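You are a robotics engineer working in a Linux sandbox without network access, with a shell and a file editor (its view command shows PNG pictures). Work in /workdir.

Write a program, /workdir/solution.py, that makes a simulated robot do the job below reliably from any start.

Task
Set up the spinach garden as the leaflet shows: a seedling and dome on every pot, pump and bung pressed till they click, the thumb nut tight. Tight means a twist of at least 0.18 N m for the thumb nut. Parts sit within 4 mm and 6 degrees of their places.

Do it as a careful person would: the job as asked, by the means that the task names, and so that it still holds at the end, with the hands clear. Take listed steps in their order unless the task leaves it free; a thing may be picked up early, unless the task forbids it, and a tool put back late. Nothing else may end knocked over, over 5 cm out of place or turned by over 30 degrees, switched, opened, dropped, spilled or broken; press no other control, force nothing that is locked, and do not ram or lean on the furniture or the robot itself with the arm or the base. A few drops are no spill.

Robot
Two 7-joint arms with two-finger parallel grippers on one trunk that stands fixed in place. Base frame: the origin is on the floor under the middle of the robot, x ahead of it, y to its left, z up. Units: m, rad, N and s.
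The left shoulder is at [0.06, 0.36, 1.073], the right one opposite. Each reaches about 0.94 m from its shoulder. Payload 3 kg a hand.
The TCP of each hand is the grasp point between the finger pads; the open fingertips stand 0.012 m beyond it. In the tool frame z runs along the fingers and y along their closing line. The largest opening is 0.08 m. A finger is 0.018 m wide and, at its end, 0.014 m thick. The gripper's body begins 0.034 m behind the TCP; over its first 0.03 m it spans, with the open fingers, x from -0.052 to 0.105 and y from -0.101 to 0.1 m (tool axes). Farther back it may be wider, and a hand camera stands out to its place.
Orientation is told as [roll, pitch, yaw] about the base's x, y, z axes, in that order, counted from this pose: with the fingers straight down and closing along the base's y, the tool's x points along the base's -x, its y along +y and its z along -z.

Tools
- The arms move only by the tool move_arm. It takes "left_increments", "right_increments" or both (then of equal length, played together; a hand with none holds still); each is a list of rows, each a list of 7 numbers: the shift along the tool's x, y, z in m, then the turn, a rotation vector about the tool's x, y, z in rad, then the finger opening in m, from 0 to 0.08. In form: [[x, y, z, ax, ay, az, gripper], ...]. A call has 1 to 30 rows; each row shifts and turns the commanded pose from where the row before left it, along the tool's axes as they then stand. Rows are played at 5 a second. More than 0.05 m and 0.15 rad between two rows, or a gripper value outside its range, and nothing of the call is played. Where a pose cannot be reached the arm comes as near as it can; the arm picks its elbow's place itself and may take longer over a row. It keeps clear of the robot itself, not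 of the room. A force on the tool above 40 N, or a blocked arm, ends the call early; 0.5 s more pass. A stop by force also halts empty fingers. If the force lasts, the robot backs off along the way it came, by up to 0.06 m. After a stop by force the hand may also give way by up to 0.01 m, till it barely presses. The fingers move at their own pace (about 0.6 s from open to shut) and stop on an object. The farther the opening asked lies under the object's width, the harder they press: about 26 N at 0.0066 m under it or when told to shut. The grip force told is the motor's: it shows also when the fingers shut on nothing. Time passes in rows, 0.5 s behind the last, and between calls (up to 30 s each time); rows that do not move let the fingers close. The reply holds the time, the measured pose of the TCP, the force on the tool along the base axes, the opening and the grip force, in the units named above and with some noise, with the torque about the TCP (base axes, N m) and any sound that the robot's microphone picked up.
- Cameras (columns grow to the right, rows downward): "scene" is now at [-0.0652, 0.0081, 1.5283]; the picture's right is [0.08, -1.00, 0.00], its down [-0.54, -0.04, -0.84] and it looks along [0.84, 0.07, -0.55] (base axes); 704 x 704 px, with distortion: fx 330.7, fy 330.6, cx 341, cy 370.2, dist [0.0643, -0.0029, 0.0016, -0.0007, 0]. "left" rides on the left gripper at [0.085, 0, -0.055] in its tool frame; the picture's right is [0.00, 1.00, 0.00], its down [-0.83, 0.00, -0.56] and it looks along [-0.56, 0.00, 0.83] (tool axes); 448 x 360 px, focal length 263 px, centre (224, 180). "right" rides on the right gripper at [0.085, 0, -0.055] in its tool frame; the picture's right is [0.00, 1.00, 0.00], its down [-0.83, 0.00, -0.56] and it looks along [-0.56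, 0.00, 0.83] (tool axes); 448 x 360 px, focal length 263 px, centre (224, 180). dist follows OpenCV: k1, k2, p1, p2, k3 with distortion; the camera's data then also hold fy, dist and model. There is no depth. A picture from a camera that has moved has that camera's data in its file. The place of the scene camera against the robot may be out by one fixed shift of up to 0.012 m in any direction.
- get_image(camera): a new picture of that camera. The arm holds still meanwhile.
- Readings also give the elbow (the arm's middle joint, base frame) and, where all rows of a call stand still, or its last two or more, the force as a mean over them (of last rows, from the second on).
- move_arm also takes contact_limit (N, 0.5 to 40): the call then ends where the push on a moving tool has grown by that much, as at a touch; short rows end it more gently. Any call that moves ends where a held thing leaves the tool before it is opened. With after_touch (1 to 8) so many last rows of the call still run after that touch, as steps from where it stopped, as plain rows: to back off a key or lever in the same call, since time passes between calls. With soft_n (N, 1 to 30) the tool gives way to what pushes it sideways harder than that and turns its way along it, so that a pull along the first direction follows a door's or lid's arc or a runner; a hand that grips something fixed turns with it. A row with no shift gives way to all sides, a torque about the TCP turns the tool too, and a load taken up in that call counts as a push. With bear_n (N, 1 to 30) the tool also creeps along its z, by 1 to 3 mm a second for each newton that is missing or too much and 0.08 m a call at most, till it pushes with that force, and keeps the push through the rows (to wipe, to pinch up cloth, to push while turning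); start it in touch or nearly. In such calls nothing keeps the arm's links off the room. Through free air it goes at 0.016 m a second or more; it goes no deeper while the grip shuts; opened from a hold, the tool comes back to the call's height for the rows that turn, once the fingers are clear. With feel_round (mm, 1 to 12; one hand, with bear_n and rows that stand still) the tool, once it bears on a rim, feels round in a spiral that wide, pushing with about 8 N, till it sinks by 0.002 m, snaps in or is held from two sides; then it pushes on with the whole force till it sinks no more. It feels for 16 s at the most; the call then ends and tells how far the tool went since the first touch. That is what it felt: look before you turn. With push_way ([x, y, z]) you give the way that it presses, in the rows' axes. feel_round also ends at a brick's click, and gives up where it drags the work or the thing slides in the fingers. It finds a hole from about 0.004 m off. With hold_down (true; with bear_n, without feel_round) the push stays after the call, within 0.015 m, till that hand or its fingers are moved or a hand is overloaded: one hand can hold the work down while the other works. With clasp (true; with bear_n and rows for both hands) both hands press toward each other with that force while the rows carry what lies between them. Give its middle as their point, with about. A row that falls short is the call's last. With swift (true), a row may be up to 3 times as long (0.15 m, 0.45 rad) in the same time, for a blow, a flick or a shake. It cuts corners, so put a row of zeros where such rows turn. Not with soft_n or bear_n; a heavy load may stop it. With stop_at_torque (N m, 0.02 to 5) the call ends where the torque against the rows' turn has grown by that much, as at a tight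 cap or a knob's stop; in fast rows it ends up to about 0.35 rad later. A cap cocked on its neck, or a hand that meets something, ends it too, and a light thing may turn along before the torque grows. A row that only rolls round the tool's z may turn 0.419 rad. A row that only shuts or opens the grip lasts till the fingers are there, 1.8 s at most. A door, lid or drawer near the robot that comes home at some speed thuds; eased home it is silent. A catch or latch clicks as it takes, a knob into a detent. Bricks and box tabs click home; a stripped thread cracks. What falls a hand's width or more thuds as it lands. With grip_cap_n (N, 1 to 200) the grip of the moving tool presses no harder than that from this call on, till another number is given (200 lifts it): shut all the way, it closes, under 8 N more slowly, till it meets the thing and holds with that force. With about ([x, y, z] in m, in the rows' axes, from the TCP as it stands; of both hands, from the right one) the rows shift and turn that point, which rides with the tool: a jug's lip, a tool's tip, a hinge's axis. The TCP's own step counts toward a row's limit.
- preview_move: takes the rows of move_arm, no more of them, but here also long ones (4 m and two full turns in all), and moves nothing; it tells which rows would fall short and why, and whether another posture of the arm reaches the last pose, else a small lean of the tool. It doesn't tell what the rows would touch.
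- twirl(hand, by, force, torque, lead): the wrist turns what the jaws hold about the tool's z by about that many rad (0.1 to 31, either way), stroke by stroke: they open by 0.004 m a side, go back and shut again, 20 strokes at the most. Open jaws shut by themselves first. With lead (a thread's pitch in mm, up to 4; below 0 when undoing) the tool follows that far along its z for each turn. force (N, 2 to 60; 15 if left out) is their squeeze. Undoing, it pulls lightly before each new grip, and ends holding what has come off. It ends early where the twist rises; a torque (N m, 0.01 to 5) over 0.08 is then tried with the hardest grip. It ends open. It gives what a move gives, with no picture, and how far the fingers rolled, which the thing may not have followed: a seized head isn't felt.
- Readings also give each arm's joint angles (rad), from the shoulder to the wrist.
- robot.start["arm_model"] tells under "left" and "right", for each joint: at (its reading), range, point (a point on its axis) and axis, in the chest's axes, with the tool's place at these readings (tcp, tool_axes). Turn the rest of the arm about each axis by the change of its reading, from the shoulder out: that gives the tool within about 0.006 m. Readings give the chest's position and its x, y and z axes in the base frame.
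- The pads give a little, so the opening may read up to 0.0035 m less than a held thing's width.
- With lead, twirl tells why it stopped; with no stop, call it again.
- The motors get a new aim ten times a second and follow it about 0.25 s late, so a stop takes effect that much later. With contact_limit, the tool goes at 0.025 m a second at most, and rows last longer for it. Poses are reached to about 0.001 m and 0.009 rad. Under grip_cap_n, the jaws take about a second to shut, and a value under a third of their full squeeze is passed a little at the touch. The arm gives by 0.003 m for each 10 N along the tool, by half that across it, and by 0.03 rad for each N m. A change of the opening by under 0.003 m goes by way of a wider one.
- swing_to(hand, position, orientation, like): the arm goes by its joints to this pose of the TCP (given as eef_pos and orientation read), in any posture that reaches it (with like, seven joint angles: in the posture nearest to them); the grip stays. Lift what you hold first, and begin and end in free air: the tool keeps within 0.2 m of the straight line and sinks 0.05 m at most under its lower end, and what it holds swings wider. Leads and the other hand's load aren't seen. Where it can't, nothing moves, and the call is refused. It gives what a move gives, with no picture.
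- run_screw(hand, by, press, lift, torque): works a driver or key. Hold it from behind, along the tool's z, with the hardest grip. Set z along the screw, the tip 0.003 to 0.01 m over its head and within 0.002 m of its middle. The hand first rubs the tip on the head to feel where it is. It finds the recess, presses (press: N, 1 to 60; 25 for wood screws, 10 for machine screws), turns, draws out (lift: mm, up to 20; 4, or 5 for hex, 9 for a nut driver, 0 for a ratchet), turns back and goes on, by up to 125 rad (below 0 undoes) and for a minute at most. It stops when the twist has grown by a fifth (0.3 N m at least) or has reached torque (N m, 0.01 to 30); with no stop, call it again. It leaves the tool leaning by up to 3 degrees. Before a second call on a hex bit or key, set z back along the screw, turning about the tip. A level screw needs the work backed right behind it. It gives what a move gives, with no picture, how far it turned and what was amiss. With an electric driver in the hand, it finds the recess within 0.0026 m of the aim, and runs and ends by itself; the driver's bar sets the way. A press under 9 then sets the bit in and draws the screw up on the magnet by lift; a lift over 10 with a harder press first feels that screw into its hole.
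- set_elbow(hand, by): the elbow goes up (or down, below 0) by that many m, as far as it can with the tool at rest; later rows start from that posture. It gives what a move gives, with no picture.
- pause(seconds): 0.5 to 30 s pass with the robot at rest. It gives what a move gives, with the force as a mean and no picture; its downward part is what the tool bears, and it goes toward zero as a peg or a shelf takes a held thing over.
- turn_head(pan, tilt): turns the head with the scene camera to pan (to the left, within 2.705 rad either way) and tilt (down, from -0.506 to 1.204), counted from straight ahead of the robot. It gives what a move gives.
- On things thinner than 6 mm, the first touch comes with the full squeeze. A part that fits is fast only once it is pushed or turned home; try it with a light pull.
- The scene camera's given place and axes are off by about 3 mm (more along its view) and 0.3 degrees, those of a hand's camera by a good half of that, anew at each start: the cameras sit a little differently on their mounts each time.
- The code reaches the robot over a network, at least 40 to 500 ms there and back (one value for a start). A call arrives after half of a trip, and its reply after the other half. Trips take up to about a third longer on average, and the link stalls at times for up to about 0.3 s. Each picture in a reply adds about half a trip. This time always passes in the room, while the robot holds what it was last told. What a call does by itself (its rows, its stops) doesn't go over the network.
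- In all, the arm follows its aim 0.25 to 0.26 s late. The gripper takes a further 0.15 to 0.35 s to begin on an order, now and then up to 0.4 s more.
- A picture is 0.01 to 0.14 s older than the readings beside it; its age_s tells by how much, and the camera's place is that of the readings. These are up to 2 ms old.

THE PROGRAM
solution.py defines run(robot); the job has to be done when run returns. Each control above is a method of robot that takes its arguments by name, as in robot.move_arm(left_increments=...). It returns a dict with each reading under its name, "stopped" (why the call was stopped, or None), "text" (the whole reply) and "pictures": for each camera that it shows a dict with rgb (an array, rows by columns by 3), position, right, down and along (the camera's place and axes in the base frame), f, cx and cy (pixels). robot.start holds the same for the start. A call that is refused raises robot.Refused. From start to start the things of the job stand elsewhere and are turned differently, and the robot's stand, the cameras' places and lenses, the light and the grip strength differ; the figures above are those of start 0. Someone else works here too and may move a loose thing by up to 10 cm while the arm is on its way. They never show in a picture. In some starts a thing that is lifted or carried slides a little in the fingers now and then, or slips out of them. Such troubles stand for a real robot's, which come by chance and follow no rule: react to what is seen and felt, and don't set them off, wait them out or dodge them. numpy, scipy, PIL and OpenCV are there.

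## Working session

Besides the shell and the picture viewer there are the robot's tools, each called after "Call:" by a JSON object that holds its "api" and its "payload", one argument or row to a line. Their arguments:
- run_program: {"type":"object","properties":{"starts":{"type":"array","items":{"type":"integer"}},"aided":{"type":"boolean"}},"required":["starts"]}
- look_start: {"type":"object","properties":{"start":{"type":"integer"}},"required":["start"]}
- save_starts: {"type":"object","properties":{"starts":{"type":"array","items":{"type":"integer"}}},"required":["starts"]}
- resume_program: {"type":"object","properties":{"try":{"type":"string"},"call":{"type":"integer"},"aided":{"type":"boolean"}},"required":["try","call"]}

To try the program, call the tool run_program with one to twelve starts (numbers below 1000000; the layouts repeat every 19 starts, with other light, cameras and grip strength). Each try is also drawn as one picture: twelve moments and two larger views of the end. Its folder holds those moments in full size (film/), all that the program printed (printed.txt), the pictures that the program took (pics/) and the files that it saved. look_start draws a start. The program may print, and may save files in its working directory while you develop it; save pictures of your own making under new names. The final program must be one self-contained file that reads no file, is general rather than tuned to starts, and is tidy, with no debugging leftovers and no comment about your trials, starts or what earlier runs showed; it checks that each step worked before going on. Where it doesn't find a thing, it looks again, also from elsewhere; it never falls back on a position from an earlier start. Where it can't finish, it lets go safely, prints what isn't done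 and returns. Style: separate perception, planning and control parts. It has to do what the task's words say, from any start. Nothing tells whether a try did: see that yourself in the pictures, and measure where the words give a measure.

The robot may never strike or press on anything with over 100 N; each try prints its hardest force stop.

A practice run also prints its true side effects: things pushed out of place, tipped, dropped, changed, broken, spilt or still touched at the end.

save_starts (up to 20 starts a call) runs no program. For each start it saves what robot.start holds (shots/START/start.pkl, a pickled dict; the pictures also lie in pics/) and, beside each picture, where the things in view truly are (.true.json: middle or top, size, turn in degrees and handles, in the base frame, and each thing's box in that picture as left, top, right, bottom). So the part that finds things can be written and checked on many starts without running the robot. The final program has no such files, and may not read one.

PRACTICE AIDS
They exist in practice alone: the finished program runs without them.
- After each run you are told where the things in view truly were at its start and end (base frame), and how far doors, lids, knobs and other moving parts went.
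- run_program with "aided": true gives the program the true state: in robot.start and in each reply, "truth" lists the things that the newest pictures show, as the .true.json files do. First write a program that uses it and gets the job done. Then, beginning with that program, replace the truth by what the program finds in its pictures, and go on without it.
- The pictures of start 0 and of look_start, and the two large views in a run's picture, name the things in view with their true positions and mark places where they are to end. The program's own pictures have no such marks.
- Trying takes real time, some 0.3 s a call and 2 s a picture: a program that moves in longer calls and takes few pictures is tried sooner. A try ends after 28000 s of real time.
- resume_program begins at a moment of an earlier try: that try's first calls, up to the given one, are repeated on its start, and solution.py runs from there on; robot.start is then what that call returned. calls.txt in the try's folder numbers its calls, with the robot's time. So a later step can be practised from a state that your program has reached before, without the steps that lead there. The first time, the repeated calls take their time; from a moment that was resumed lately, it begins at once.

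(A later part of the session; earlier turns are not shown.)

View /workdir/tmp/a.png

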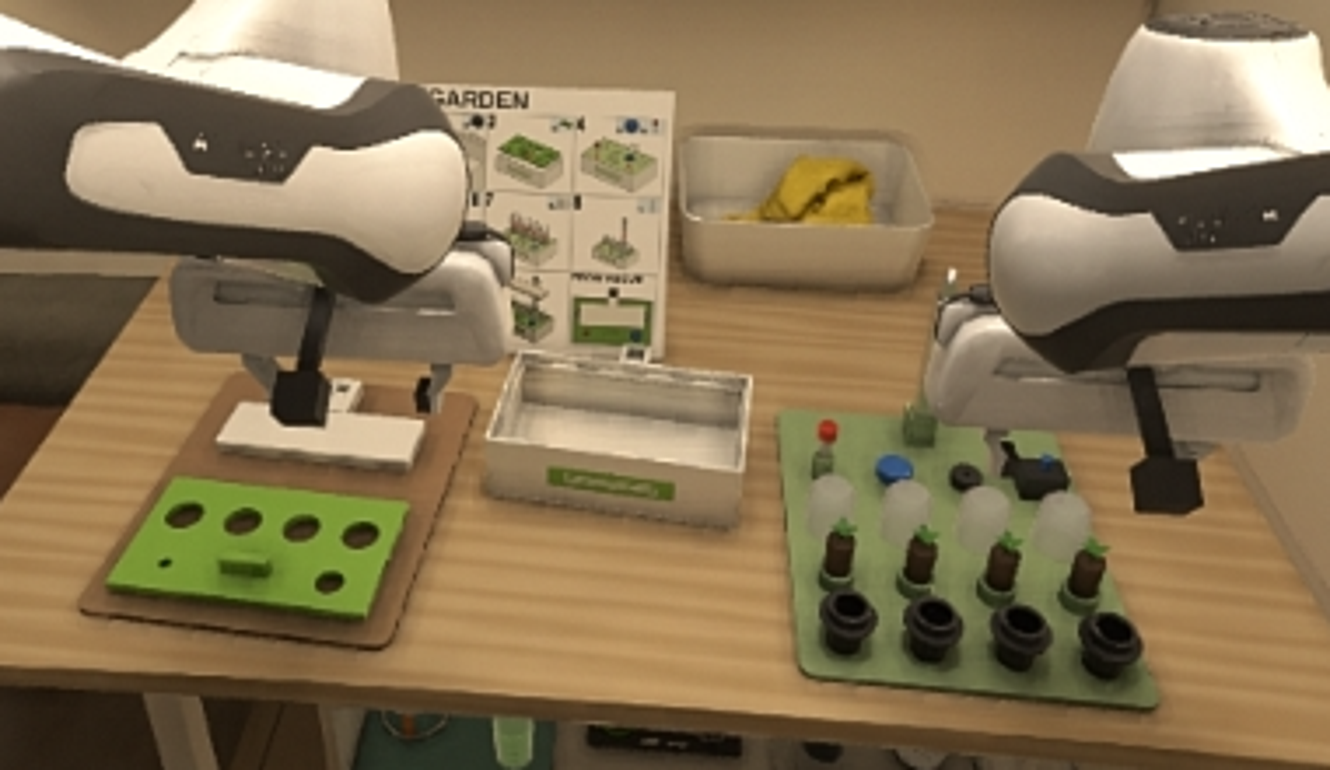

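View /workdir/tmp/b.png

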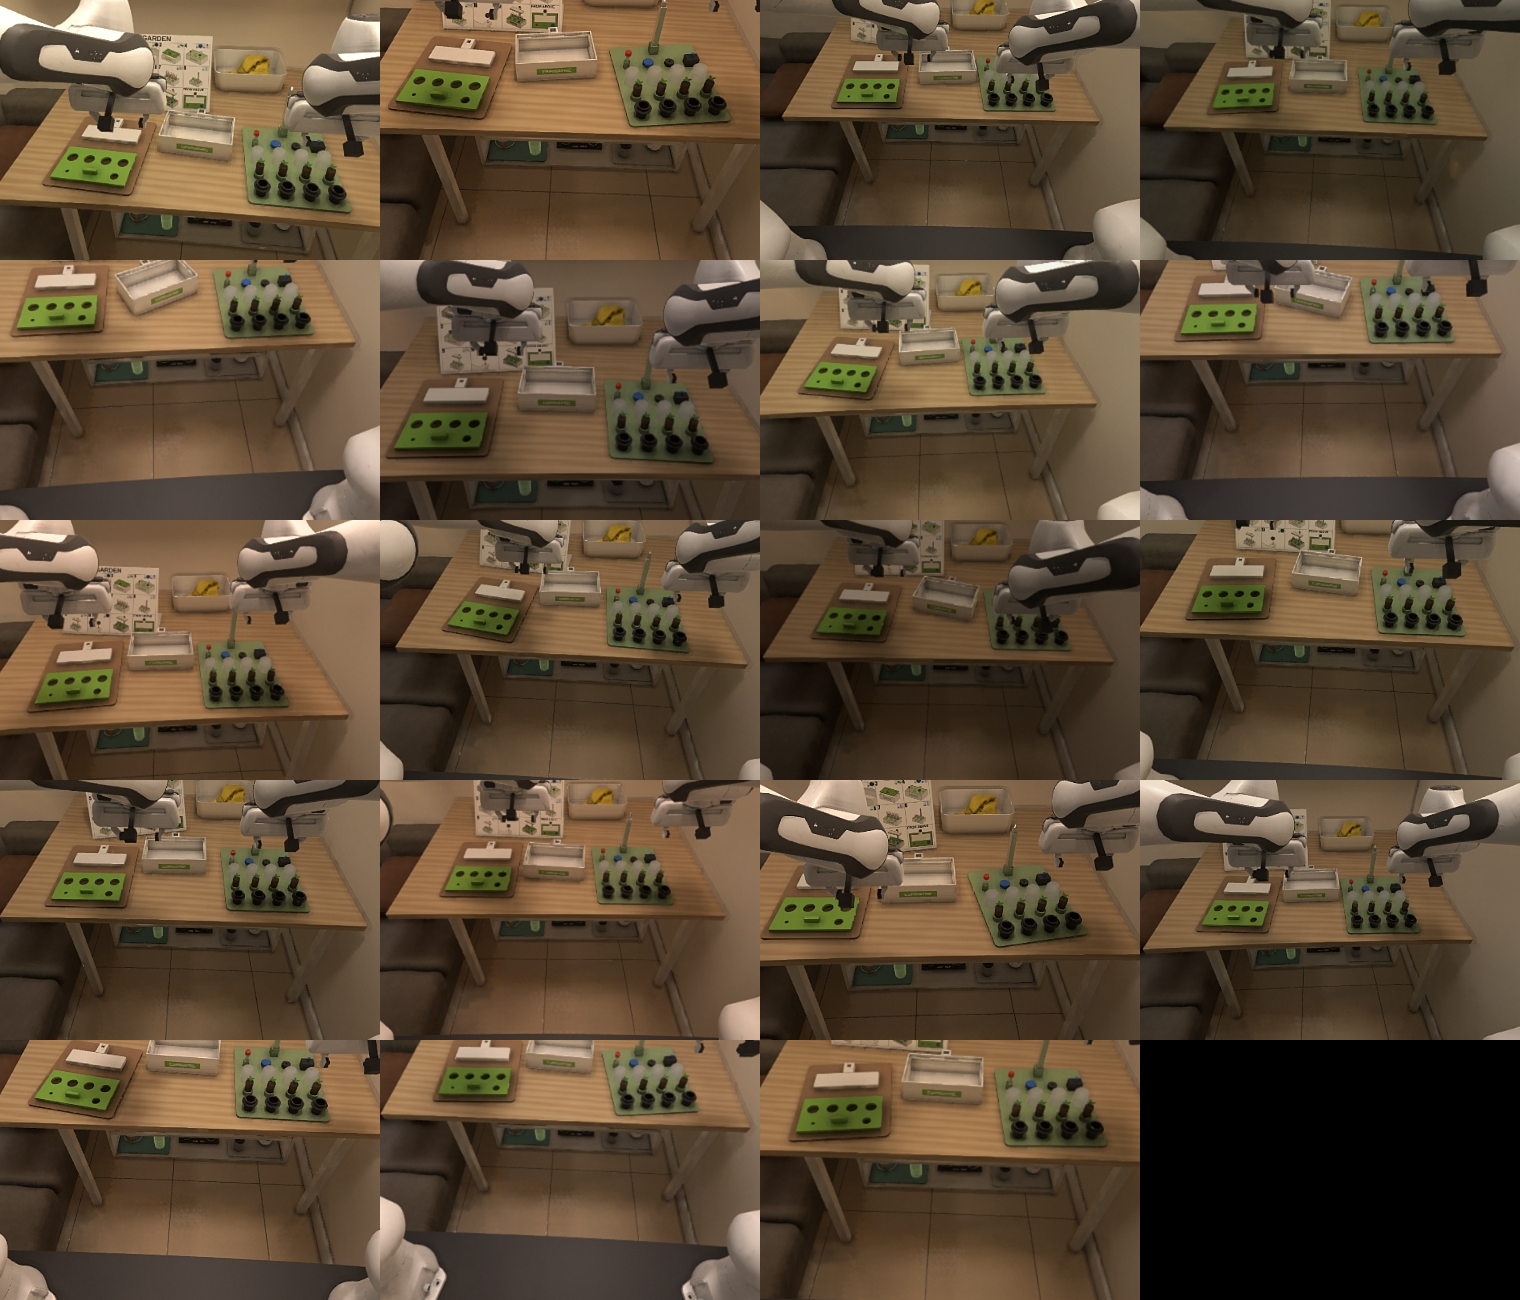

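```bash
cd /workdir; python3 - <<'E'
import json,pickle
for i in range(19):
    T={}
    for c in ['scene','left','right']:
        for t in json.load(open(f'shots/{i}/pics/000_{c}.true.json'))['things']:
            T.setdefault(t['name'],[])
            if not any(u['centre']==t['centre'] for u in T[t['name']]): T[t['name']].append(t)
    d=pickle.load(open(f'shots/{i}/start.pkl','rb'))
    print(i,d['left_eef_pos'],d['right_eef_pos'],d['left_orientation'],d['right_orientation'],d['chest position'],d['head pan, tilt'],d['pictures']['scene']['position'],d['pictures']['scene']['f'],d['pictures']['left']['f'],d['pictures']['left'].get('dist'))
    for k,v in T.items():
        print('    ',k,len(v),v[0]['centre'],v[0]['size'],v[0]['yaw'],v[0]['foot_top_z'], {a:b for a,b in v[0].items() if a not in('name','centre','size','yaw','tilt','foot_top_z','box')})
E
```

```text
0 [0.5038, 0.1887, 1.076] [0.5106, -0.2661, 1.0433] [0.0, 0.0, 0.0] [0.0, 0.0, 0.0] [-0.0002, 0.0, 1.0732] [0.082, 0.578] [-0.0652  0.0081  1.5283] 330.7 263.1 None
     garden tank 1 [0.835, 0.024, 0.778] [0.242, 0.174, 0.076] -96.0 [0.74, 0.816] {}
     planting deck 1 [0.667, 0.342, 0.77] [0.232, 0.134, 0.028] -95.0 [0.756, 0.784] {}
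     net pot 4 [0.609, -0.169, 0.77] [0.047, 0.047, 0.045] -91.0 [0.748, 0.793] {}
     spinach seedling 4 [0.676, -0.17, 0.781] [0.024, 0.024, 0.066] -91.0 [0.748, 0.814] {}
     seedling dome 4 [0.744, -0.171, 0.773] [0.044, 0.044, 0.05] -91.0 [0.748, 0.798] {}
     level stick 1 [0.812, -0.172, 0.781] [0.019, 0.019, 0.066] -91.0 [0.748, 0.814] {}
     lamp post 1 [0.877, -0.275, 0.85] [0.018, 0.018, 0.205] -91.0 [0.748, 0.952] {}
1 [0.5794, 0.2218, 1.0846] [0.5987, -0.3312, 1.1014] [0.0, 0.0, 0.0] [0.0, 0.0, 0.0] [-0.0001, -0.0, 1.0729] [0.03, 0.787] [-0.0744  0.0027  1.5083] 366.4 263.1 None
     garden tank 1 [0.828, 0.06, 0.778] [0.242, 0.174, 0.076] -83.0 [0.74, 0.816] {}
     planting deck 1 [0.673, 0.374, 0.77] [0.232, 0.134, 0.028] -96.0 [0.756, 0.784] {}
     net pot 4 [0.6, -0.19, 0.77] [0.047, 0.047, 0.045] -84.0 [0.748, 0.793] {}
     spinach seedling 4 [0.667, -0.182, 0.781] [0.024, 0.024, 0.066] -84.0 [0.748, 0.814] {}
     seedling dome 4 [0.734, -0.175, 0.773] [0.044, 0.044, 0.05] -84.0 [0.748, 0.798] {}
     level stick 1 [0.802, -0.167, 0.781] [0.019, 0.019, 0.066] -84.0 [0.748, 0.814] {}
     lamp post 1 [0.88, -0.261, 0.85] [0.018, 0.018, 0.205] -84.0 [0.748, 0.952] {}
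2 [0.541, 0.0966, 1.0337] [0.479, -0.2376, 1.0058] [0.0, 0.0, 0.0] [0.0, 0.0, 0.0] [0.0001, 0.0001, 1.0731] [0.023, 0.794] [-0.0748  0.002   1.5077] 255.9 263.1 None
     garden tank 1 [0.815, -0.005, 0.778] [0.242, 0.174, 0.076] -87.0 [0.74, 0.816] {}
     planting deck 1 [0.666, 0.312, 0.77] [0.232, 0.134, 0.028] -89.0 [0.756, 0.784] {}
     net pot 4 [0.612, -0.189, 0.77] [0.047, 0.047, 0.045] -89.0 [0.748, 0.793] {}
     spinach seedling 4 [0.679, -0.188, 0.781] [0.024, 0.024, 0.066] -89.0 [0.748, 0.814] {}
     seedling dome 4 [0.747, -0.187, 0.773] [0.044, 0.044, 0.05] -89.0 [0.748, 0.798] {}
     level stick 1 [0.815, -0.186, 0.781] [0.019, 0.019, 0.066] -89.0 [0.748, 0.814] {}
     lamp post 1 [0.884, -0.287, 0.85] [0.018, 0.018, 0.205] -89.0 [0.748, 0.952] {}
3 [0.5474, 0.1248, 1.0812] [0.468, -0.2461, 1.1069] [0.0, 0.0, 0.0] [0.0, 0.0, 0.0] [-0.0, 0.0, 1.0731] [0.038, 0.745] [-0.0721  0.0034  1.5122] 257.6 263.1 None
     garden tank 1 [0.83, 0.046, 0.778] [0.242, 0.174, 0.076] -91.0 [0.74, 0.816] {}
     planting deck 1 [0.698, 0.35, 0.77] [0.232, 0.134, 0.028] -85.0 [0.756, 0.784] {}
     net pot 4 [0.62, -0.173, 0.77] [0.047, 0.047, 0.045] -90.0 [0.748, 0.793] {}
     spinach seedling 4 [0.687, -0.173, 0.781] [0.024, 0.024, 0.066] -90.0 [0.748, 0.814] {}
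     seedling dome 4 [0.755, -0.173, 0.773] [0.044, 0.044, 0.05] -90.0 [0.748, 0.798] {}
     level stick 1 [0.823, -0.173, 0.781] [0.019, 0.019, 0.066] -90.0 [0.748, 0.814] {}
     lamp post 1 [0.89, -0.275, 0.85] [0.018, 0.018, 0.205] -90.0 [0.748, 0.952] {}
4 [0.5691, 0.1427, 1.0849] [0.5876, -0.2707, 1.0276] [0.0, 0.0, -0.002] [0.0, 0.0, 0.0] [0.0, 0.0001, 1.0731] [-0.059, 0.885] [-0.0802 -0.005   1.5   ] 325.6 263.1 None
     garden tank 1 [0.818, 0.033, 0.778] [0.242, 0.174, 0.076] -63.0 [0.74, 0.816] {}
     planting deck 1 [0.705, 0.342, 0.77] [0.232, 0.134, 0.028] -89.0 [0.756, 0.784] {}
     net pot 4 [0.609, -0.219, 0.77] [0.047, 0.047, 0.045] -90.0 [0.748, 0.793] {}
     spinach seedling 4 [0.676, -0.219, 0.781] [0.024, 0.024, 0.066] -90.0 [0.748, 0.814] {}
     seedling dome 4 [0.744, -0.219, 0.773] [0.044, 0.044, 0.05] -90.0 [0.748, 0.798] {}
     level stick 1 [0.812, -0.219, 0.781] [0.019, 0.019, 0.066] -90.0 [0.748, 0.814] {}
     lamp post 1 [0.879, -0.321, 0.85] [0.018, 0.018, 0.205] -90.0 [0.748, 0.952] {}
5 [0.6415, 0.1447, 1.0641] [0.5477, -0.2902, 1.0541] [0.0, 0.0, 0.0] [0.0, 0.0, 0.0] [0.0001, 0.0, 1.073] [-0.002, 0.586] [-6.5200e-02 -1.0000e-04  1.5274e+00] 352.5 263.1 None
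     garden tank 1 [0.856, 0.009, 0.778] [0.242, 0.174, 0.076] -93.0 [0.74, 0.816] {}
     planting deck 1 [0.678, 0.343, 0.77] [0.232, 0.134, 0.028] -90.0 [0.756, 0.784] {}
     net pot 4 [0.618, -0.174, 0.77] [0.047, 0.047, 0.045] -93.0 [0.748, 0.793] {}
     spinach seedling 4 [0.685, -0.178, 0.781] [0.024, 0.024, 0.066] -93.0 [0.748, 0.814] {}
     seedling dome 4 [0.753, -0.182, 0.773] [0.044, 0.044, 0.05] -93.0 [0.748, 0.798] {}
     level stick 1 [0.821, -0.186, 0.781] [0.019, 0.019, 0.066] -93.0 [0.748, 0.814] {}
     lamp post 1 [0.882, -0.292, 0.85] [0.018, 0.018, 0.205] -93.0 [0.748, 0.952] {}
6 [0.568, 0.1128, 1.0685] [0.4803, -0.233, 1.0649] [0.0, 0.0, 0.0] [0.0, 0.0, 0.0] [0.0001, 0.0001, 1.073] [-0.031, 0.698] [-0.0699 -0.0029  1.5165] 275.3 263.1 None
     garden tank 1 [0.85, 0.014, 0.778] [0.242, 0.174, 0.076] -86.0 [0.74, 0.816] {}
     planting deck 1 [0.686, 0.343, 0.77] [0.232, 0.134, 0.028] -99.0 [0.756, 0.784] {}
     net pot 4 [0.62, -0.173, 0.77] [0.047, 0.047, 0.045] -90.0 [0.748, 0.793] {}
     spinach seedling 4 [0.687, -0.173, 0.781] [0.024, 0.024, 0.066] -90.0 [0.748, 0.814] {}
     seedling dome 4 [0.755, -0.173, 0.773] [0.044, 0.044, 0.05] -90.0 [0.748, 0.798] {}
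     level stick 1 [0.823, -0.173, 0.781] [0.019, 0.019, 0.066] -90.0 [0.748, 0.814] {}
     lamp post 1 [0.89, -0.275, 0.85] [0.018, 0.018, 0.205] -90.0 [0.748, 0.952] {}
7 [0.5249, 0.1093, 1.0058] [0.449, -0.2787, 1.0862] [0.0, 0.0, 0.0] [0.0, 0.0, 0.0] [-0.0001, -0.0, 1.073] [-0.007, 0.881] [-7.9900e-02 -6.0000e-04  1.5001e+00] 306.9 263.1 None
     garden tank 1 [0.819, 0.011, 0.778] [0.242, 0.174, 0.076] -109.0 [0.74, 0.816] {}
     planting deck 1 [0.682, 0.333, 0.77] [0.232, 0.134, 0.028] -88.0 [0.756, 0.784] {}
     net pot 4 [0.615, -0.204, 0.77] [0.047, 0.047, 0.045] -89.0 [0.748, 0.793] {}
     spinach seedling 4 [0.682, -0.203, 0.781] [0.024, 0.024, 0.066] -89.0 [0.748, 0.814] {}
     seedling dome 4 [0.75, -0.202, 0.773] [0.044, 0.044, 0.05] -89.0 [0.748, 0.798] {}
     level stick 1 [0.818, -0.201, 0.781] [0.019, 0.019, 0.066] -89.0 [0.748, 0.814] {}
     lamp post 1 [0.887, -0.302, 0.85] [0.018, 0.018, 0.205] -89.0 [0.748, 0.952] {}
8 [0.5611, 0.2296, 1.108] [0.5819, -0.2703, 1.0884] [0.0, 0.0, 0.0] [0.0, 0.0, 0.0] [0.0001, -0.0001, 1.0731] [-0.051, 0.565] [-0.0646 -0.005   1.5294] 292.7 263.1 None
     garden tank 1 [0.848, 0.022, 0.778] [0.242, 0.174, 0.076] -91.0 [0.74, 0.816] {}
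     planting deck 1 [0.684, 0.314, 0.77] [0.232, 0.134, 0.028] -88.0 [0.756, 0.784] {}
     net pot 4 [0.61, -0.159, 0.77] [0.047, 0.047, 0.045] -91.0 [0.748, 0.793] {}
     spinach seedling 4 [0.677, -0.16, 0.781] [0.024, 0.024, 0.066] -91.0 [0.748, 0.814] {}
     seedling dome 4 [0.745, -0.161, 0.773] [0.044, 0.044, 0.05] -91.0 [0.748, 0.798] {}
     level stick 1 [0.813, -0.162, 0.781] [0.019, 0.019, 0.066] -91.0 [0.748, 0.814] {}
     lamp post 1 [0.878, -0.265, 0.85] [0.018, 0.018, 0.205] -91.0 [0.748, 0.952] {}
9 [0.663, 0.1429, 1.0047] [0.5497, -0.3309, 1.0079] [0.0, 0.0, 0.0] [0.0, 0.0, 0.0] [0.0001, 0.0001, 1.0728] [0.061, 0.747] [-0.0723  0.0056  1.512 ] 280.4 263.1 None
     garden tank 1 [0.875, 0.02, 0.778] [0.242, 0.174, 0.076] -89.0 [0.74, 0.816] {}
     planting deck 1 [0.683, 0.341, 0.77] [0.232, 0.134, 0.028] -100.0 [0.756, 0.784] {}
     net pot 4 [0.618, -0.163, 0.77] [0.047, 0.047, 0.045] -93.0 [0.748, 0.793] {}
     spinach seedling 4 [0.685, -0.166, 0.781] [0.024, 0.024, 0.066] -93.0 [0.748, 0.814] {}
     seedling dome 4 [0.753, -0.169, 0.773] [0.044, 0.044, 0.05] -93.0 [0.748, 0.798] {}
     level stick 1 [0.82, -0.172, 0.781] [0.019, 0.019, 0.066] -93.0 [0.748, 0.814] {}
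     lamp post 1 [0.882, -0.277, 0.85] [0.018, 0.018, 0.205] -93.0 [0.748, 0.952] {}
10 [0.6341, 0.1725, 1.034] [0.4661, -0.2262, 1.0026] [0.0, 0.0, 0.0] [0.0, 0.0, -0.002] [0.0002, 0.0001, 1.073] [0.016, 0.738] [-7.1800e-02  1.4000e-03  1.5128e+00] 278.6 263.1 None
     garden tank 1 [0.837, -0.014, 0.778] [0.242, 0.174, 0.076] -106.0 [0.74, 0.816] {}
     planting deck 1 [0.699, 0.348, 0.77] [0.232, 0.134, 0.028] -93.0 [0.756, 0.784] {}
     net pot 4 [0.616, -0.211, 0.77] [0.047, 0.047, 0.045] -90.0 [0.748, 0.793] {}
     spinach seedling 4 [0.683, -0.211, 0.781] [0.024, 0.024, 0.066] -90.0 [0.748, 0.814] {}
     seedling dome 4 [0.751, -0.211, 0.773] [0.044, 0.044, 0.05] -90.0 [0.748, 0.798] {}
     level stick 1 [0.819, -0.211, 0.781] [0.019, 0.019, 0.066] -90.0 [0.748, 0.814] {}
     lamp post 1 [0.885, -0.313, 0.85] [0.018, 0.018, 0.205] -90.0 [0.748, 0.952] {}
11 [0.6531, 0.2101, 1.0785] [0.4682, -0.2196, 1.0923] [0.0, 0.0, 0.0] [0.0, 0.0, 0.0] [0.0002, 0.0001, 1.0731] [0.049, 0.803] [-0.0753  0.0044  1.5069] 303.3 263.1 None
     garden tank 1 [0.843, 0.012, 0.778] [0.242, 0.174, 0.076] -98.0 [0.74, 0.816] {}
     planting deck 1 [0.687, 0.354, 0.77] [0.232, 0.134, 0.028] -86.0 [0.756, 0.784] {}
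     net pot 4 [0.602, -0.198, 0.77] [0.047, 0.047, 0.045] -90.0 [0.748, 0.793] {}
     spinach seedling 4 [0.669, -0.197, 0.781] [0.024, 0.024, 0.066] -90.0 [0.748, 0.814] {}
     seedling dome 4 [0.737, -0.197, 0.773] [0.044, 0.044, 0.05] -90.0 [0.748, 0.798] {}
     level stick 1 [0.805, -0.196, 0.781] [0.019, 0.019, 0.066] -90.0 [0.748, 0.814] {}
     lamp post 1 [0.873, -0.298, 0.85] [0.018, 0.018, 0.205] -90.0 [0.748, 0.952] {}
12 [0.5297, 0.1234, 1.0878] [0.5573, -0.2315, 1.0487] [0.0, 0.0, 0.0] [0.0, 0.0, 0.0] [-0.0001, -0.0001, 1.0732] [0.031, 0.735] [-0.0716  0.0029  1.5131] 292.9 263.1 None
     garden tank 1 [0.85, 0.053, 0.778] [0.242, 0.174, 0.076] -90.0 [0.74, 0.816] {}
     planting deck 1 [0.669, 0.351, 0.77] [0.232, 0.134, 0.028] -90.0 [0.756, 0.784] {}
     net pot 4 [0.62, -0.173, 0.77] [0.047, 0.047, 0.045] -90.0 [0.748, 0.793] {}
     spinach seedling 4 [0.687, -0.173, 0.781] [0.024, 0.024, 0.066] -90.0 [0.748, 0.814] {}
     seedling dome 4 [0.755, -0.173, 0.773] [0.044, 0.044, 0.05] -90.0 [0.748, 0.798] {}
     level stick 1 [0.823, -0.173, 0.781] [0.019, 0.019, 0.066] -90.0 [0.748, 0.814] {}
     lamp post 1 [0.89, -0.275, 0.85] [0.018, 0.018, 0.205] -90.0 [0.748, 0.952] {}
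13 [0.6542, 0.1342, 1.0664] [0.5956, -0.3556, 1.0512] [0.0, 0.0, 0.0] [0.0, 0.0, -0.002] [0.0, -0.0001, 1.0729] [0.003, 0.742] [-7.2000e-02  4.0000e-04  1.5125e+00] 271.4 263.1 None
     garden tank 1 [0.8, 0.026, 0.778] [0.242, 0.174, 0.076] -94.0 [0.74, 0.816] {}
     planting deck 1 [0.702, 0.323, 0.77] [0.232, 0.134, 0.028] -90.0 [0.756, 0.784] {}
     net pot 4 [0.62, -0.173, 0.77] [0.047, 0.047, 0.045] -90.0 [0.748, 0.793] {}
     spinach seedling 4 [0.687, -0.173, 0.781] [0.024, 0.024, 0.066] -90.0 [0.748, 0.814] {}
     seedling dome 4 [0.755, -0.173, 0.773] [0.044, 0.044, 0.05] -90.0 [0.748, 0.798] {}
     level stick 1 [0.823, -0.173, 0.781] [0.019, 0.019, 0.066] -90.0 [0.748, 0.814] {}
     lamp post 1 [0.89, -0.275, 0.85] [0.018, 0.018, 0.205] -90.0 [0.748, 0.952] {}
14 [0.5117, 0.1659, 1.0021] [0.5756, -0.3393, 1.0359] [0.0, 0.0, 0.0] [0.0, 0.0, 0.0] [-0.0, -0.0, 1.073] [-0.023, 0.667] [-0.0684 -0.002   1.5196] 346.0 263.1 None
     garden tank 1 [0.837, 0.051, 0.778] [0.242, 0.174, 0.076] -89.0 [0.74, 0.816] {}
     planting deck 1 [0.692, 0.356, 0.77] [0.232, 0.134, 0.028] -91.0 [0.756, 0.784] {}
     net pot 4 [0.603, -0.205, 0.77] [0.047, 0.047, 0.045] -81.0 [0.748, 0.793] {}
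     spinach seedling 4 [0.669, -0.194, 0.781] [0.024, 0.024, 0.066] -81.0 [0.748, 0.814] {}
     seedling dome 4 [0.736, -0.183, 0.773] [0.044, 0.044, 0.05] -81.0 [0.748, 0.798] {}
     level stick 1 [0.803, -0.172, 0.781] [0.019, 0.019, 0.066] -81.0 [0.748, 0.814] {}
     lamp post 1 [0.886, -0.262, 0.85] [0.018, 0.018, 0.205] -81.0 [0.748, 0.952] {}
15 [0.5084, 0.1263, 1.0904] [0.5458, -0.3139, 1.0291] [0.0, 0.0, 0.0] [0.0, 0.0, 0.0] [-0.0001, 0.0001, 1.073] [-0.026, 0.642] [-0.0674 -0.0025  1.5219] 255.1 263.1 None
     garden tank 1 [0.84, 0.02, 0.778] [0.242, 0.174, 0.076] -90.0 [0.74, 0.816] {}
     planting deck 1 [0.682, 0.32, 0.77] [0.232, 0.134, 0.028] -94.0 [0.756, 0.784] {}
     net pot 4 [0.607, -0.156, 0.77] [0.047, 0.047, 0.045] -90.0 [0.748, 0.793] {}
     spinach seedling 4 [0.674, -0.157, 0.781] [0.024, 0.024, 0.066] -90.0 [0.748, 0.814] {}
     seedling dome 4 [0.742, -0.157, 0.773] [0.044, 0.044, 0.05] -90.0 [0.748, 0.798] {}
     level stick 1 [0.81, -0.157, 0.781] [0.019, 0.019, 0.066] -90.0 [0.748, 0.814] {}
     lamp post 1 [0.876, -0.26, 0.85] [0.018, 0.018, 0.205] -90.0 [0.748, 0.952] {}
16 [0.6791, 0.1562, 1.004] [0.5152, -0.3428, 1.0213] [0.0, 0.0, 0.0] [0.0, 0.0, 0.0] [-0.0001, 0.0001, 1.073] [0.042, 0.902] [-0.0813  0.0034  1.4985] 327.6 263.1 None
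     garden tank 1 [0.865, 0.03, 0.778] [0.242, 0.174, 0.076] -94.0 [0.74, 0.816] {}
     planting deck 1 [0.667, 0.366, 0.77] [0.232, 0.134, 0.028] -100.0 [0.756, 0.784] {}
     net pot 4 [0.618, -0.177, 0.77] [0.047, 0.047, 0.045] -92.0 [0.748, 0.793] {}
     spinach seedling 4 [0.685, -0.179, 0.781] [0.024, 0.024, 0.066] -92.0 [0.748, 0.814] {}
     seedling dome 4 [0.753, -0.181, 0.773] [0.044, 0.044, 0.05] -92.0 [0.748, 0.798] {}
     level stick 1 [0.821, -0.183, 0.781] [0.019, 0.019, 0.066] -92.0 [0.748, 0.814] {}
     lamp post 1 [0.885, -0.287, 0.85] [0.018, 0.018, 0.205] -92.0 [0.748, 0.952] {}
17 [0.65, 0.2227, 1.0933] [0.5067, -0.3411, 1.0663] [0.0, 0.0, 0.0] [0.0, 0.0, 0.0] [0.0, 0.0, 1.0731] [0.047, 0.92] [-0.0824  0.0037  1.4971] 297.5 263.1 None
     garden tank 1 [0.865, 0.038, 0.778] [0.242, 0.174, 0.076] -95.0 [0.74, 0.816] {}
     planting deck 1 [0.691, 0.334, 0.77] [0.232, 0.134, 0.028] -88.0 [0.756, 0.784] {}
     net pot 4 [0.605, -0.19, 0.77] [0.047, 0.047, 0.045] -84.0 [0.748, 0.793] {}
     spinach seedling 4 [0.672, -0.183, 0.781] [0.024, 0.024, 0.066] -84.0 [0.748, 0.814] {}
     seedling dome 4 [0.739, -0.175, 0.773] [0.044, 0.044, 0.05] -84.0 [0.748, 0.798] {}
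     level stick 1 [0.807, -0.167, 0.781] [0.019, 0.019, 0.066] -84.0 [0.748, 0.814] {}
     lamp post 1 [0.885, -0.261, 0.85] [0.018, 0.018, 0.205] -84.0 [0.748, 0.952] {}
18 [0.629, 0.1663, 1.1072] [0.6001, -0.3248, 1.0746] [0.0, 0.0, -0.002] [0.0, 0.0, 0.0] [0.0001, -0.0002, 1.0727] [0.037, 0.829] [-0.0767  0.0033  1.5047] 360.2 263.1 None
     garden tank 1 [0.834, 0.032, 0.778] [0.242, 0.174, 0.076] -93.0 [0.74, 0.816] {}
     planting deck 1 [0.668, 0.327, 0.77] [0.232, 0.134, 0.028] -84.0 [0.756, 0.784] {}
     net pot 4 [0.612, -0.182, 0.77] [0.047, 0.047, 0.045] -88.0 [0.748, 0.793] {}
     spinach seedling 4 [0.679, -0.18, 0.781] [0.024, 0.024, 0.066] -88.0 [0.748, 0.814] {}
     seedling dome 4 [0.747, -0.178, 0.773] [0.044, 0.044, 0.05] -88.0 [0.748, 0.798] {}
     level stick 1 [0.815, -0.175, 0.781] [0.019, 0.019, 0.066] -88.0 [0.748, 0.814] {}
     lamp post 1 [0.885, -0.275, 0.85] [0.018, 0.018, 0.205] -88.0 [0.748, 0.952] {}
```

```bash
cd /workdir; cat > geo.py <<'E'
import numpy as np, cv2, json, pickle
def cam_from_json(p):
    d=json.load(open(p)); 
    for k in ('position','right','down','along'): d[k]=np.array(d[k])
    return d
def ray(c,u,v):
    K=np.array([[c['f'],0,c['cx']],[0,c.get('fy',c['f']),c['cy']],[0,0,1.]])
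    D=np.array(c.get('dist',[0,0,0,0,0]),float)
    x,y=cv2.undistortPoints(np.array([[[u,v]]],float),K,D)[0,0]
    return x*c['right']+y*c['down']+c['along']
def onz(c,u,v,z):
    r=ray(c,u,v); return c['position']+r*(z-c['position'][2])/r[2]
def proj(c,P):
    P=np.atleast_2d(P)-c['position']
    Q=np.stack([P@c['right'],P@c['down'],P@c['along']],1)
    K=np.array([[c['f'],0,c['cx']],[0,c.get('fy',c['f']),c['cy']],[0,0,1.]])
    D=np.array(c.get('dist',[0,0,0,0,0]),float)
    return cv2.projectPoints(Q,np.zeros(3),np.zeros(3),K,D)[0][:,0]
E
python3 - <<'E'
from geo import *
c=cam_from_json('shots/0/pics/000_scene.json')
def f(x,y,z): return onz(c,180+x/3.5,290+y/3.5,z)
print('leaflet br',f(665,362,.74), 'top', ray(c,180+675/3.5,290+92/3.5))
r=ray(c,180+675/3.5,290+92/3.5)
for X in (1.05,1.1,1.15,1.2): print(c['position']+r*(X-c['position'][0])/r[0])
print('lamp',f(320,425,.77),f(345,390,.77))
print('bung',f(895,465,.77),'nut',f(965,472,.76),'pump',f(1040,470,.78))
print('tray',f(800,675,.745),f(1158,705,.745),f(778,412,.745))
print('table',f(0,680,.74),f(1330,750,.74),f(165,275,.74), f(940,210,.74))
E
```

```text
leaflet br [ 0.98418286 -0.02142084  0.74      ] top [ 0.93171872 -0.0208996  -0.40888231]
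[ 1.05       -0.01691531  1.03889742]
[ 1.1        -0.01803687  1.01695505]
[ 1.15       -0.01915843  0.99501268]
[ 1.2        -0.02027999  0.97307031]
lamp [0.8117854 0.324591  0.77     ] [0.8689908  0.31316581 0.77      ]
bung [ 0.79900067 -0.24108633  0.77      ] nut [ 0.80642384 -0.3094224   0.76      ] pump [ 0.79303051 -0.37102659  0.78      ]
tray [ 0.56745777 -0.13257764  0.745     ] [ 0.56678979 -0.40717188  0.745     ] [ 0.90010119 -0.14039016  0.745     ]
table [0.51950998 0.50999249 0.74      ] [ 0.54410763 -0.52213981  0.74      ] [1.11551287 0.60302437 0.74      ] [ 1.36140907 -0.39338047  0.74      ]
```

```bash
cd /workdir; cat > lib0.py <<'E'
import numpy as np, cv2, json, pickle
from scipy.spatial.transform import Rotation as Rot
R0=np.diag([-1.,1,-1])
def rpy(r=0,p=0,y=0): return Rot.from_euler('xyz',[r,p,y]).as_matrix()@R0
class Arm:
    def __init__(s,robot,hand):
        s.r=robot; s.h=hand; s.last=robot.start
        s.p=np.array(robot.start[hand+'_eef_pos']); s.R=rpy(*robot.start[hand+'_orientation']); s.g=robot.start[hand+'_gripper_width']; s.g=min(s.g,.08)
    def sync(s):
        s.p=np.array(s.last[s.h+'_eef_pos']); s.R=rpy(*s.last[s.h+'_orientation'])
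    def rows(s,p,R,g,step=.045,turn=.14,p0=None,R0_=None):
        p0=s.p if p0 is None else p0; Ra=s.R if R0_ is None else R0_
        d=np.asarray(p)-p0; rv=Rot.from_matrix(Ra.T@R).as_rotvec()
        n=max(1,int(np.ceil(max(np.linalg.norm(d)/step,np.linalg.norm(rv)/turn))))
        out=[]
        for i in range(n):
            Ri=Ra@Rot.from_rotvec(rv*i/n).as_matrix()
            out.append([*map(float,Ri.T@d/n),*map(float,rv/n),float(g)])
        return out
    def go(s,p=None,R=None,g=None,step=.045,still=0,show=False,**kw):
        p=s.p if p is None else np.array(p,float); R=s.R if R is None else R; g=s.g if g is None else g
        rows=s.rows(p,R,g,step)+[[0,0,0,0,0,0,float(g)]]*still
        for i in range(0,len(rows),30):
            s.last=s.r.move_arm(**{s.h+'_increments':rows[i:i+30]},**kw)
            if s.last['stopped']: break
        s.p=p; s.R=R; s.g=g
        if s.last['stopped']: s.sync()
        L=s.last;h=s.h
        print(h,'t',L['time'],'to',np.round(p,4),'at',L[h+'_eef_pos'],L[h+'_orientation'],'F',L[h+'_wrist_force'],'M',L[h+'_moment'],'w',L[h+'_gripper_width'],L[h+'_gripper_force'],'stop',L['stopped'],list(L.get('pictures',{})))
        if show: print(L['text'])
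        return s.last
    def look(s,target,dist,elev,az=0.,name=None):
        """elev: angle of view from straight down toward heading az"""
        R=rpy(0,-(elev-np.arctan2(.561,.828)),az)
        al=R@np.array([-.561,0,.828]); c=np.array(target)-dist*al
        s.go(c-R@np.array([.085,0,-.055]),R)
        return s.snap(name)
    def snap(s,name=None):
        r=s.r.get_image(camera=s.h)
        pic=r['pictures'][s.h]
        if name: save(pic,name,r)
        return pic
def save(pic,name,r=None):
    cv2.imwrite(name+'.png',pic['rgb'][:,:,::-1])
    d={k:(v.tolist() if hasattr(v,'tolist') else v) for k,v in pic.items() if k!='rgb'}
    if r is not None:
        d['reply']={k:v for k,v in r.items() if k not in('pictures','text','arm_model')}
    json.dump(d,open(name+'.json','w'),default=lambda o:o.tolist())
E
cat lib0.py > solution.py; cat >> solution.py <<'E'
def run(robot):
    L=Arm(robot,'left'); R=Arm(robot,'right')
    D=np.radians
    print(robot.start.get('truth'))
    r=L.go([.6,.2,1.08],show=True)
    L.look([1.04,.17,.87],.36,D(65),name='leaf0')
    for i,(y,z) in enumerate([(.25,.92),(.08,.92),(.08,.83),(.25,.83)]):
        x=1.0+(z-.74)*.35
        L.look([x,y,z],.19,D(62),name=f'leaf{i+1}')
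    L.go([.7,.3,1.05],rpy())
    L.look([.83,.32,.76],.2,D(34),name='lamp0')
    L.look([.83,.32,.76],.2,D(10),name='lamp1')
    L.look([.67,.34,.76],.22,D(34),name='deck0')
    L.look([.835,.024,.76],.25,D(34),name='tank0')
    L.look([.835,.024,.76],.25,D(5),name='tank1')
    L.go([.55,.35,1.1],rpy())
    R.look([.80,-.34,.76],.2,D(34),name='tray0')
    R.look([.80,-.2,.76],.2,D(34),name='tray1')
    R.look([.65,-.27,.76],.2,D(34),name='tray2')
    r=robot.get_image(camera='scene'); save(r['pictures']['scene'],'scene1'); print(r['text'])
E
```

```text
(no output)
```

Call:
{"api": "run_program", "payload": {
  "starts": [0],
  "aided": true
}}

```text
start 0: the program ran to its end; ended at 43 s after 30 calls; force stops 0; side effects: none; picture: runs/002_start0/film.png
truly, at the start (base frame, m): garden tank middle [0.835, 0.024, 0.778], turned -96.0 degrees; planting deck middle [0.667, 0.342, 0.77], turned -95.0 degrees; net pot middle [0.609, -0.169, 0.77], turned -91.0 degrees; spinach seedling middle [0.676, -0.17, 0.781], turned -91.0 degrees; seedling dome middle [0.744, -0.171, 0.773], turned -91.0 degrees; net pot middle [0.608, -0.236, 0.77], turned -91.0 degrees; spinach seedling middle [0.675, -0.238, 0.781], turned -91.0 degrees; seedling dome middle [0.743, -0.239, 0.773], turned -91.0 degrees; net pot middle [0.606, -0.304, 0.77], turned -91.0 degrees; spinach seedling middle [0.673, -0.306, 0.781], turned -91.0 degrees; seedling dome middle [0.741, -0.307, 0.773], turned -91.0 degrees; net pot middle [0.605, -0.372, 0.77], turned -91.0 degrees; spinach seedling middle [0.672, -0.374, 0.781], turned -91.0 degrees; seedling dome middle [0.74, -0.375, 0.773], turned -91.0 degrees; level stick middle [0.812, -0.172, 0.781], turned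 -91.0 degrees; lamp post middle [0.877, -0.275, 0.85], turned -91.0 degrees
truly, at the end (base frame, m): garden tank middle [0.835, 0.024, 0.778], turned -96.0 degrees; planting deck middle [0.667, 0.342, 0.77], turned -95.0 degrees; net pot middle [0.609, -0.169, 0.77], turned -91.0 degrees; spinach seedling middle [0.676, -0.17, 0.781], turned -91.0 degrees; seedling dome middle [0.744, -0.171, 0.773], turned -91.0 degrees; net pot middle [0.608, -0.236, 0.77], turned -91.0 degrees; spinach seedling middle [0.675, -0.238, 0.781], turned -91.0 degrees; seedling dome middle [0.743, -0.239, 0.773], turned -91.0 degrees; net pot middle [0.606, -0.304, 0.77], turned -91.0 degrees; spinach seedling middle [0.673, -0.306, 0.781], turned -91.0 degrees; seedling dome middle [0.741, -0.307, 0.773], turned -91.0 degrees; net pot middle [0.605, -0.372, 0.77], turned -91.0 degrees; spinach seedling middle [0.672, -0.374, 0.781], turned -91.0 degrees; seedling dome middle [0.74, -0.375, 0.773], turned -91.0 degrees; level stick middle [0.812, -0.172, 0.781], turned -91.0 degrees; lamp post middle [0.877, -0.275, 0.85], turned -91.0 degrees
 allow a turn about the tool's z of: [3.84, -1.745]
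chest position: [-0.0005, 0.0, 1.0732]
chest axes: [[1.0, 0.0, 0.0004], [0.0, 1.0, 0.0], [-0.0004, 0.0, 1.0]]
head pan, tilt: [0.082, 0.578]
left t 3.4 to [0.8149 0.17   1.0186] at [0.8147, 0.1695, 1.0198] [0.002, -0.537, -0.003] F [-0.6, -0.2, 1.0] M [-0.02, 0.02, 0.0] w 0.08 0.1 stop None []
left t 6.0 to [0.9961 0.25   1.0003] at [0.941, 0.226, 1.0059] [0.004, -0.501, -0.004] F [-0.3, 0.0, -0.2] M [-0.01, 0.02, 0.04] w 0.08 0.1 stop None []
left t 7.6 to [0.9961 0.08   1.0003] at [0.9397, 0.2161, 1.0069] [0.004, -0.504, -0.003] F [0.4, -0.6, 1.0] M [0.03, -0.01, -0.02] w 0.08 0.0 stop None []
left t 9.8 to [0.9646 0.08   0.9103] at [0.9097, 0.2167, 0.9156] [0.004, -0.504, -0.003] F [0.4, -0.5, 0.4] M [0.0, -0.03, 0.01] w 0.08 0.1 stop None []
left t 12.9 to [0.9646 0.25   0.9103] at [0.9106, 0.3844, 0.9149] [0.003, -0.501, -0.003] F [0.0, -0.3, 1.0] M [-0.02, 0.0, 0.0] w 0.08 0.1 stop None []
left t 16.4 to [0.7  0.3  1.05] at [0.6442, 0.435, 1.0511] [0.0, -0.018, 0.002] F [0.2, -0.3, -0.8] M [-0.03, -0.01, 0.02] w 0.08 0.1 stop None []
left t 19.0 to [0.803  0.32   0.8707] at [0.7498, 0.4562, 0.8738] [0.0, -0.018, 0.002] F [0.4, -0.1, -0.5] M [0.01, -0.03, -0.01] w 0.08 0.0 stop None []
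left t 21.5 to [0.8504 0.32   0.8721] at [0.7885, 0.4557, 0.8754] [0.003, 0.334, 0.005] F [-0.3, 0.2, -0.5] M [0.01, 0.02, 0.0] w 0.08 0.0 stop None []
left t 24.9 to [0.6318 0.34   0.8872] at [0.569, 0.4771, 0.8704] [-0.002, -0.085, 0.004] F [-1.1, -0.1, 0.1] M [-0.01, -0.02, 0.01] w 0.08 0.0 stop None []
left t 27.9 to [0.7801 0.024  0.9121] at [0.7143, 0.1585, 0.9088] [0.0, -0.08, 0.002] F [0.7, 0.3, 0.0] M [-0.01, -0.03, -0.02] w 0.08 0.1 stop None []
left t 30.3 to [0.8607 0.024  0.9197] at [0.7738, 0.1603, 0.9187] [-0.002, 0.297, 0.0] F [0.0, 1.1, -0.6] M [-0.05, -0.02, 0.04] w 0.08 0.1 stop None []
left t 34.4 to [0.55 0.35 1.1 ] at [0.4316, 0.485, 1.0305] [-0.004, -0.211, -0.002] F [0.5, 0.4, -0.3] M [0.03, 0.0, 0.01] w 0.08 0.1 stop None []
right t 36.9 to [ 0.773  -0.34    0.8707] at [0.7726, -0.3401, 0.8706] [0.0, 0.003, 0.0] F [0.1, -0.7, 0.5] M [0.0, 0.01, 0.01] w 0.0801 0.0 stop None []
right t 39.0 to [ 0.773  -0.2     0.8707] at [0.7729, -0.2003, 0.8692] [-0.003, 0.0, -0.002] F [0.3, -0.8, -0.2] M [0.01, 0.01, 0.0] w 0.0801 0.1 stop None []
right t 41.5 to [ 0.623  -0.27    0.8707] at [0.623, -0.2704, 0.8722] [0.0, -0.002, -0.002] F [0.4, 0.3, -0.1] M [0.0, -0.01, -0.06] w 0.0801 0.1 stop None []
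taken
```

```bash
cd /workdir; ls runs/002_start0 runs/002_start0/*/; cat runs/002_start0/printed.txt | cut -c1-400 | head -40; cat runs/002_start0/calls.txt | head; ls
```

```text
runs/002_start0:
calls.txt
deck0.json
deck0.png
film
film.png
lamp0.json
lamp0.png
lamp1.json
lamp1.png
leaf0.json
leaf0.png
leaf1.json
leaf1.png
leaf2.json
leaf2.png
leaf3.json
leaf3.png
leaf4.json
leaf4.png
pics
printed.txt
scene1.json
scene1.png
solution.py
tank0.json
tank0.png
tank1.json
tank1.png
tray0.json
tray0.png
tray1.json
tray1.png
tray2.json
tray2.png

runs/002_start0/film/:
00_0s.png
01_6s.png
02_6s.png
03_13s.png
04_19s.png
05_25s.png
06_25s.png
07_30s.png
08_37s.png
09_42s.png
10_42s.png
11_43s.png

runs/002_start0/pics/:
000_left.json
000_left.png
000_right.json
000_right.png
000_scene.json
000_scene.png
003_left.json
003_left.png
006_left.json
006_left.png
008_left.json
008_left.png
010_left.json
010_left.png
013_left.json
013_left.png
017_left.json
017_left.png
019_left.json
019_left.png
022_left.json
022_left.png
024_left.json
024_left.png
027_left.json
027_left.png
031_right.json
031_right.png
033_right.json
033_right.png
035_right.json
035_right.png
036_scene.json
036_scene.png
[{'name': 'garden tank', 'centre': [0.835, 0.024, 0.778], 'size': [0.242, 0.174, 0.076], 'yaw': -96.0, 'tilt': 0, 'foot_top_z': [0.74, 0.816]}, {'name': 'planting deck', 'centre': [0.667, 0.342, 0.77], 'size': [0.232, 0.134, 0.028], 'yaw': -95.0, 'tilt': 0, 'foot_top_z': [0.756, 0.784]}, {'name': 'net pot', 'centre': [0.609, -0.169, 0.77], 'size': [0.047, 0.047, 0.045], 'yaw': -91.0, 'tilt': 0, 'f
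left t 1.3 to [0.6  0.2  1.08] at [0.6, 0.2004, 1.0805] [0.0, 0.002, -0.002] F [0.7, 0.0, 0.7] M [0.03, -0.01, -0.02] w 0.08 0.1 stop None []
time: 1.3
left_eef_pos: [0.6, 0.2004, 1.0805]
left_orientation: [0.0, 0.002, -0.002]
left_wrist_force: [0.7, 0.0, 0.7]
left_moment: [0.03, -0.01, -0.02]
left_gripper_width: 0.08
left_gripper_force: 0.1
left_joint angles: [0.199, 0.042, 0.089, 1.991, -0.003, 1.11, 0.288]
left_elbow: [0.154, 0.3317, 1.3855]
right_eef_pos: [0.5103, -0.2661, 1.0436]
right_orientation: [0.0, 0.0, 0.0]
right_wrist_force: [0.7, 0.5, 0.0]
right_moment: [0.01, -0.02, 0.01]
right_gripper_width: 0.0801
right_gripper_force: 0.0
right_joint angles: [0.098, -0.229, 0.103, 2.4, 0.028, 0.97, 0.185]
right_elbow: [0.067, -0.352, 1.4013]
left joints allow a turn about the tool's z of: [3.84, -1.745]
chest position: [-0.0005, 0.0, 1.0732]
chest axes: [[1.0, 0.0, 0.0004], [0.0, 1.0, 0.0], [-0.0004, 0.0, 1.0]]
head pan, tilt: [0.082, 0.578]
left t 3.4 to [0.8149 0.17   1.0186] at [0.8147, 0.1695, 1.0198] [0.002, -0.537, -0.003] F [-0.6, -0.2, 1.0] M [-0.02, 0.02, 0.0] w 0.08 0.1 stop None []
left t 6.0 to [0.9961 0.25   1.0003] at [0.941, 0.226, 1.0059] [0.004, -0.501, -0.004] F [-0.3, 0.0, -0.2] M [-0.01, 0.02, 0.04] w 0.08 0.1 stop None []
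left t 7.6 to [0.9961 0.08   1.0003] at [0.9397, 0.2161, 1.0069] [0.004, -0.504, -0.003] F [0.4, -0.6, 1.0] M [0.03, -0.01, -0.02] w 0.08 0.0 stop None []
left t 9.8 to [0.9646 0.08   0.9103] at [0.9097, 0.2167, 0.9156] [0.004, -0.504, -0.003] F [0.4, -0.5, 0.4] M [0.0, -0.03, 0.01] w 0.08 0.1 stop None []
left t 12.9 to [0.9646 0.25   0.9103] at [0.9106, 0.3844, 0.9149] [0.003, -0.501, -0.003] F [0.0, -0.3, 1.0] M [-0.02, 0.0, 0.0] w 0.08 0.1 stop None []
left t 16.4 to [0.7  0.3  1.05] at [0.6442, 0.435, 1.0511] [0.0, -0.018, 0.002] F [0.2, -0.3, -0.8] M [-0.03, -0.01, 0.02] w 0.08 0.1 stop None []
left t 19.0 to [0.803  0.32   0.8707] at [0.7498, 0.4562, 0.8738] [0.0, -0.018, 0.002] F [0.4, -0.1, -0.5] M [0.01, -0.03, -0.01] w 0.08 0.0 stop None []
left t 21.5 to [0.8504 0.32   0.8721] at [0.7885, 0.4557, 0.8754] [0.003, 0.334, 0.005] F [-0.3, 0.2, -0.5] M [0.01, 0.02, 0.0] w 0.08 0.0 stop None []
left t 24.9 to [0.6318 0.34   0.8872] at [0.569, 0.4771, 0.8704] [-0.002, -0.085, 0.004] F [-1.1, -0.1, 0.1] M [-0.01, -0.02, 0.01] w 0.08 0.0 stop None []
left t 27.9 to [0.7801 0.024  0.9121] at [0.7143, 0.1585, 0.9088] [0.0, -0.08, 0.002] F [0.7, 0.3, 0.0] M [-0.01, -0.03, -0.02] w 0.08 0.1 stop None []
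left t 30.3 to [0.8607 0.024  0.9197] at [0.7738, 0.1603, 0.9187] [-0.002, 0.297, 0.0] F [0.0, 1.1, -0.6] M [-0.05, -0.02, 0.04] w 0.08 0.1 stop None []
left t 34.4 to [0.55 0.35 1.1 ] at [0.4316, 0.485, 1.0305] [-0.004, -0.211, -0.002] F [0.5, 0.4, -0.3] M [0.03, 0.0, 0.01] w 0.08 0.1 stop None []
right t 36.9 to [ 0.773  -0.34    0.8707] at [0.7726, -0.3401, 0.8706] [0.0, 0.003, 0.0] F [0.1, -0.7, 0.5] M [0.0, 0.01, 0.01] w 0.0801 0.0 stop None []
right t 39.0 to [ 0.773  -0.2     0.8707] at [0.7729, -0.2003, 0.8692] [-0.003, 0.0, -0.002] F [0.3, -0.8, -0.2] M [0.01, 0.01, 0.0] w 0.0801 0.1 stop None []
right t 41.5 to [ 0.623  -0.27    0.8707] at [0.623, -0.2704, 0.8722] [0.0, -0.002, -0.002] F [0.4, 0.3, -0.1] M [0.0, -0.01, -0.06] w 0.0801 0.1 stop None []
taken
1 1.3 s move_arm
2 3.4 s move_arm
3 3.7 s get_image
4 6.0 s move_arm
5 6.3 s get_image
6 7.6 s move_arm
7 8.0 s get_image
8 9.8 s move_arm
9 10.3 s get_image
10 12.9 s move_arm
crop.py
geo.py
lib0.py
pics
runs
shots
solution.py
start0
tmp
```

```bash
cd /workdir; cat > mont.py <<'E'
import sys
from PIL import Image, ImageDraw
# mont.py out scale cols [rot] files...
out=sys.argv[1]; s=float(sys.argv[2]); cols=int(sys.argv[3]); fs=sys.argv[4:]
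rot=False
if fs[0]=='rot': rot=True; fs=fs[1:]
ims=[]
for f in fs:
    im=Image.open(f).convert('RGB')
    if rot: im=im.rotate(180)
    im=im.resize((int(im.width*s),int(im.height*s)),Image.BICUBIC)
    ImageDraw.Draw(im).text((3,3),f.split('/')[-1],fill=(255,255,0))
    ims.append(im)
w=max(i.width for i in ims);h=max(i.height for i in ims)
W=Image.new('RGB',(w*cols,h*((len(ims)+cols-1)//cols)))
for i,im in enumerate(ims): W.paste(im,((i%cols)*w,(i//cols)*h))
W.save(out)
E
cd runs/002_start0; python3 ../../mont.py ../../tmp/a.png 1.8 2 rot leaf0.png leaf1.png leaf3.png leaf4.png;  python3 ../../mont.py ../../tmp/b.png 1.8 2 rot tray0.png tray1.png tray2.png tank1.png
```

```text
(no output)
```

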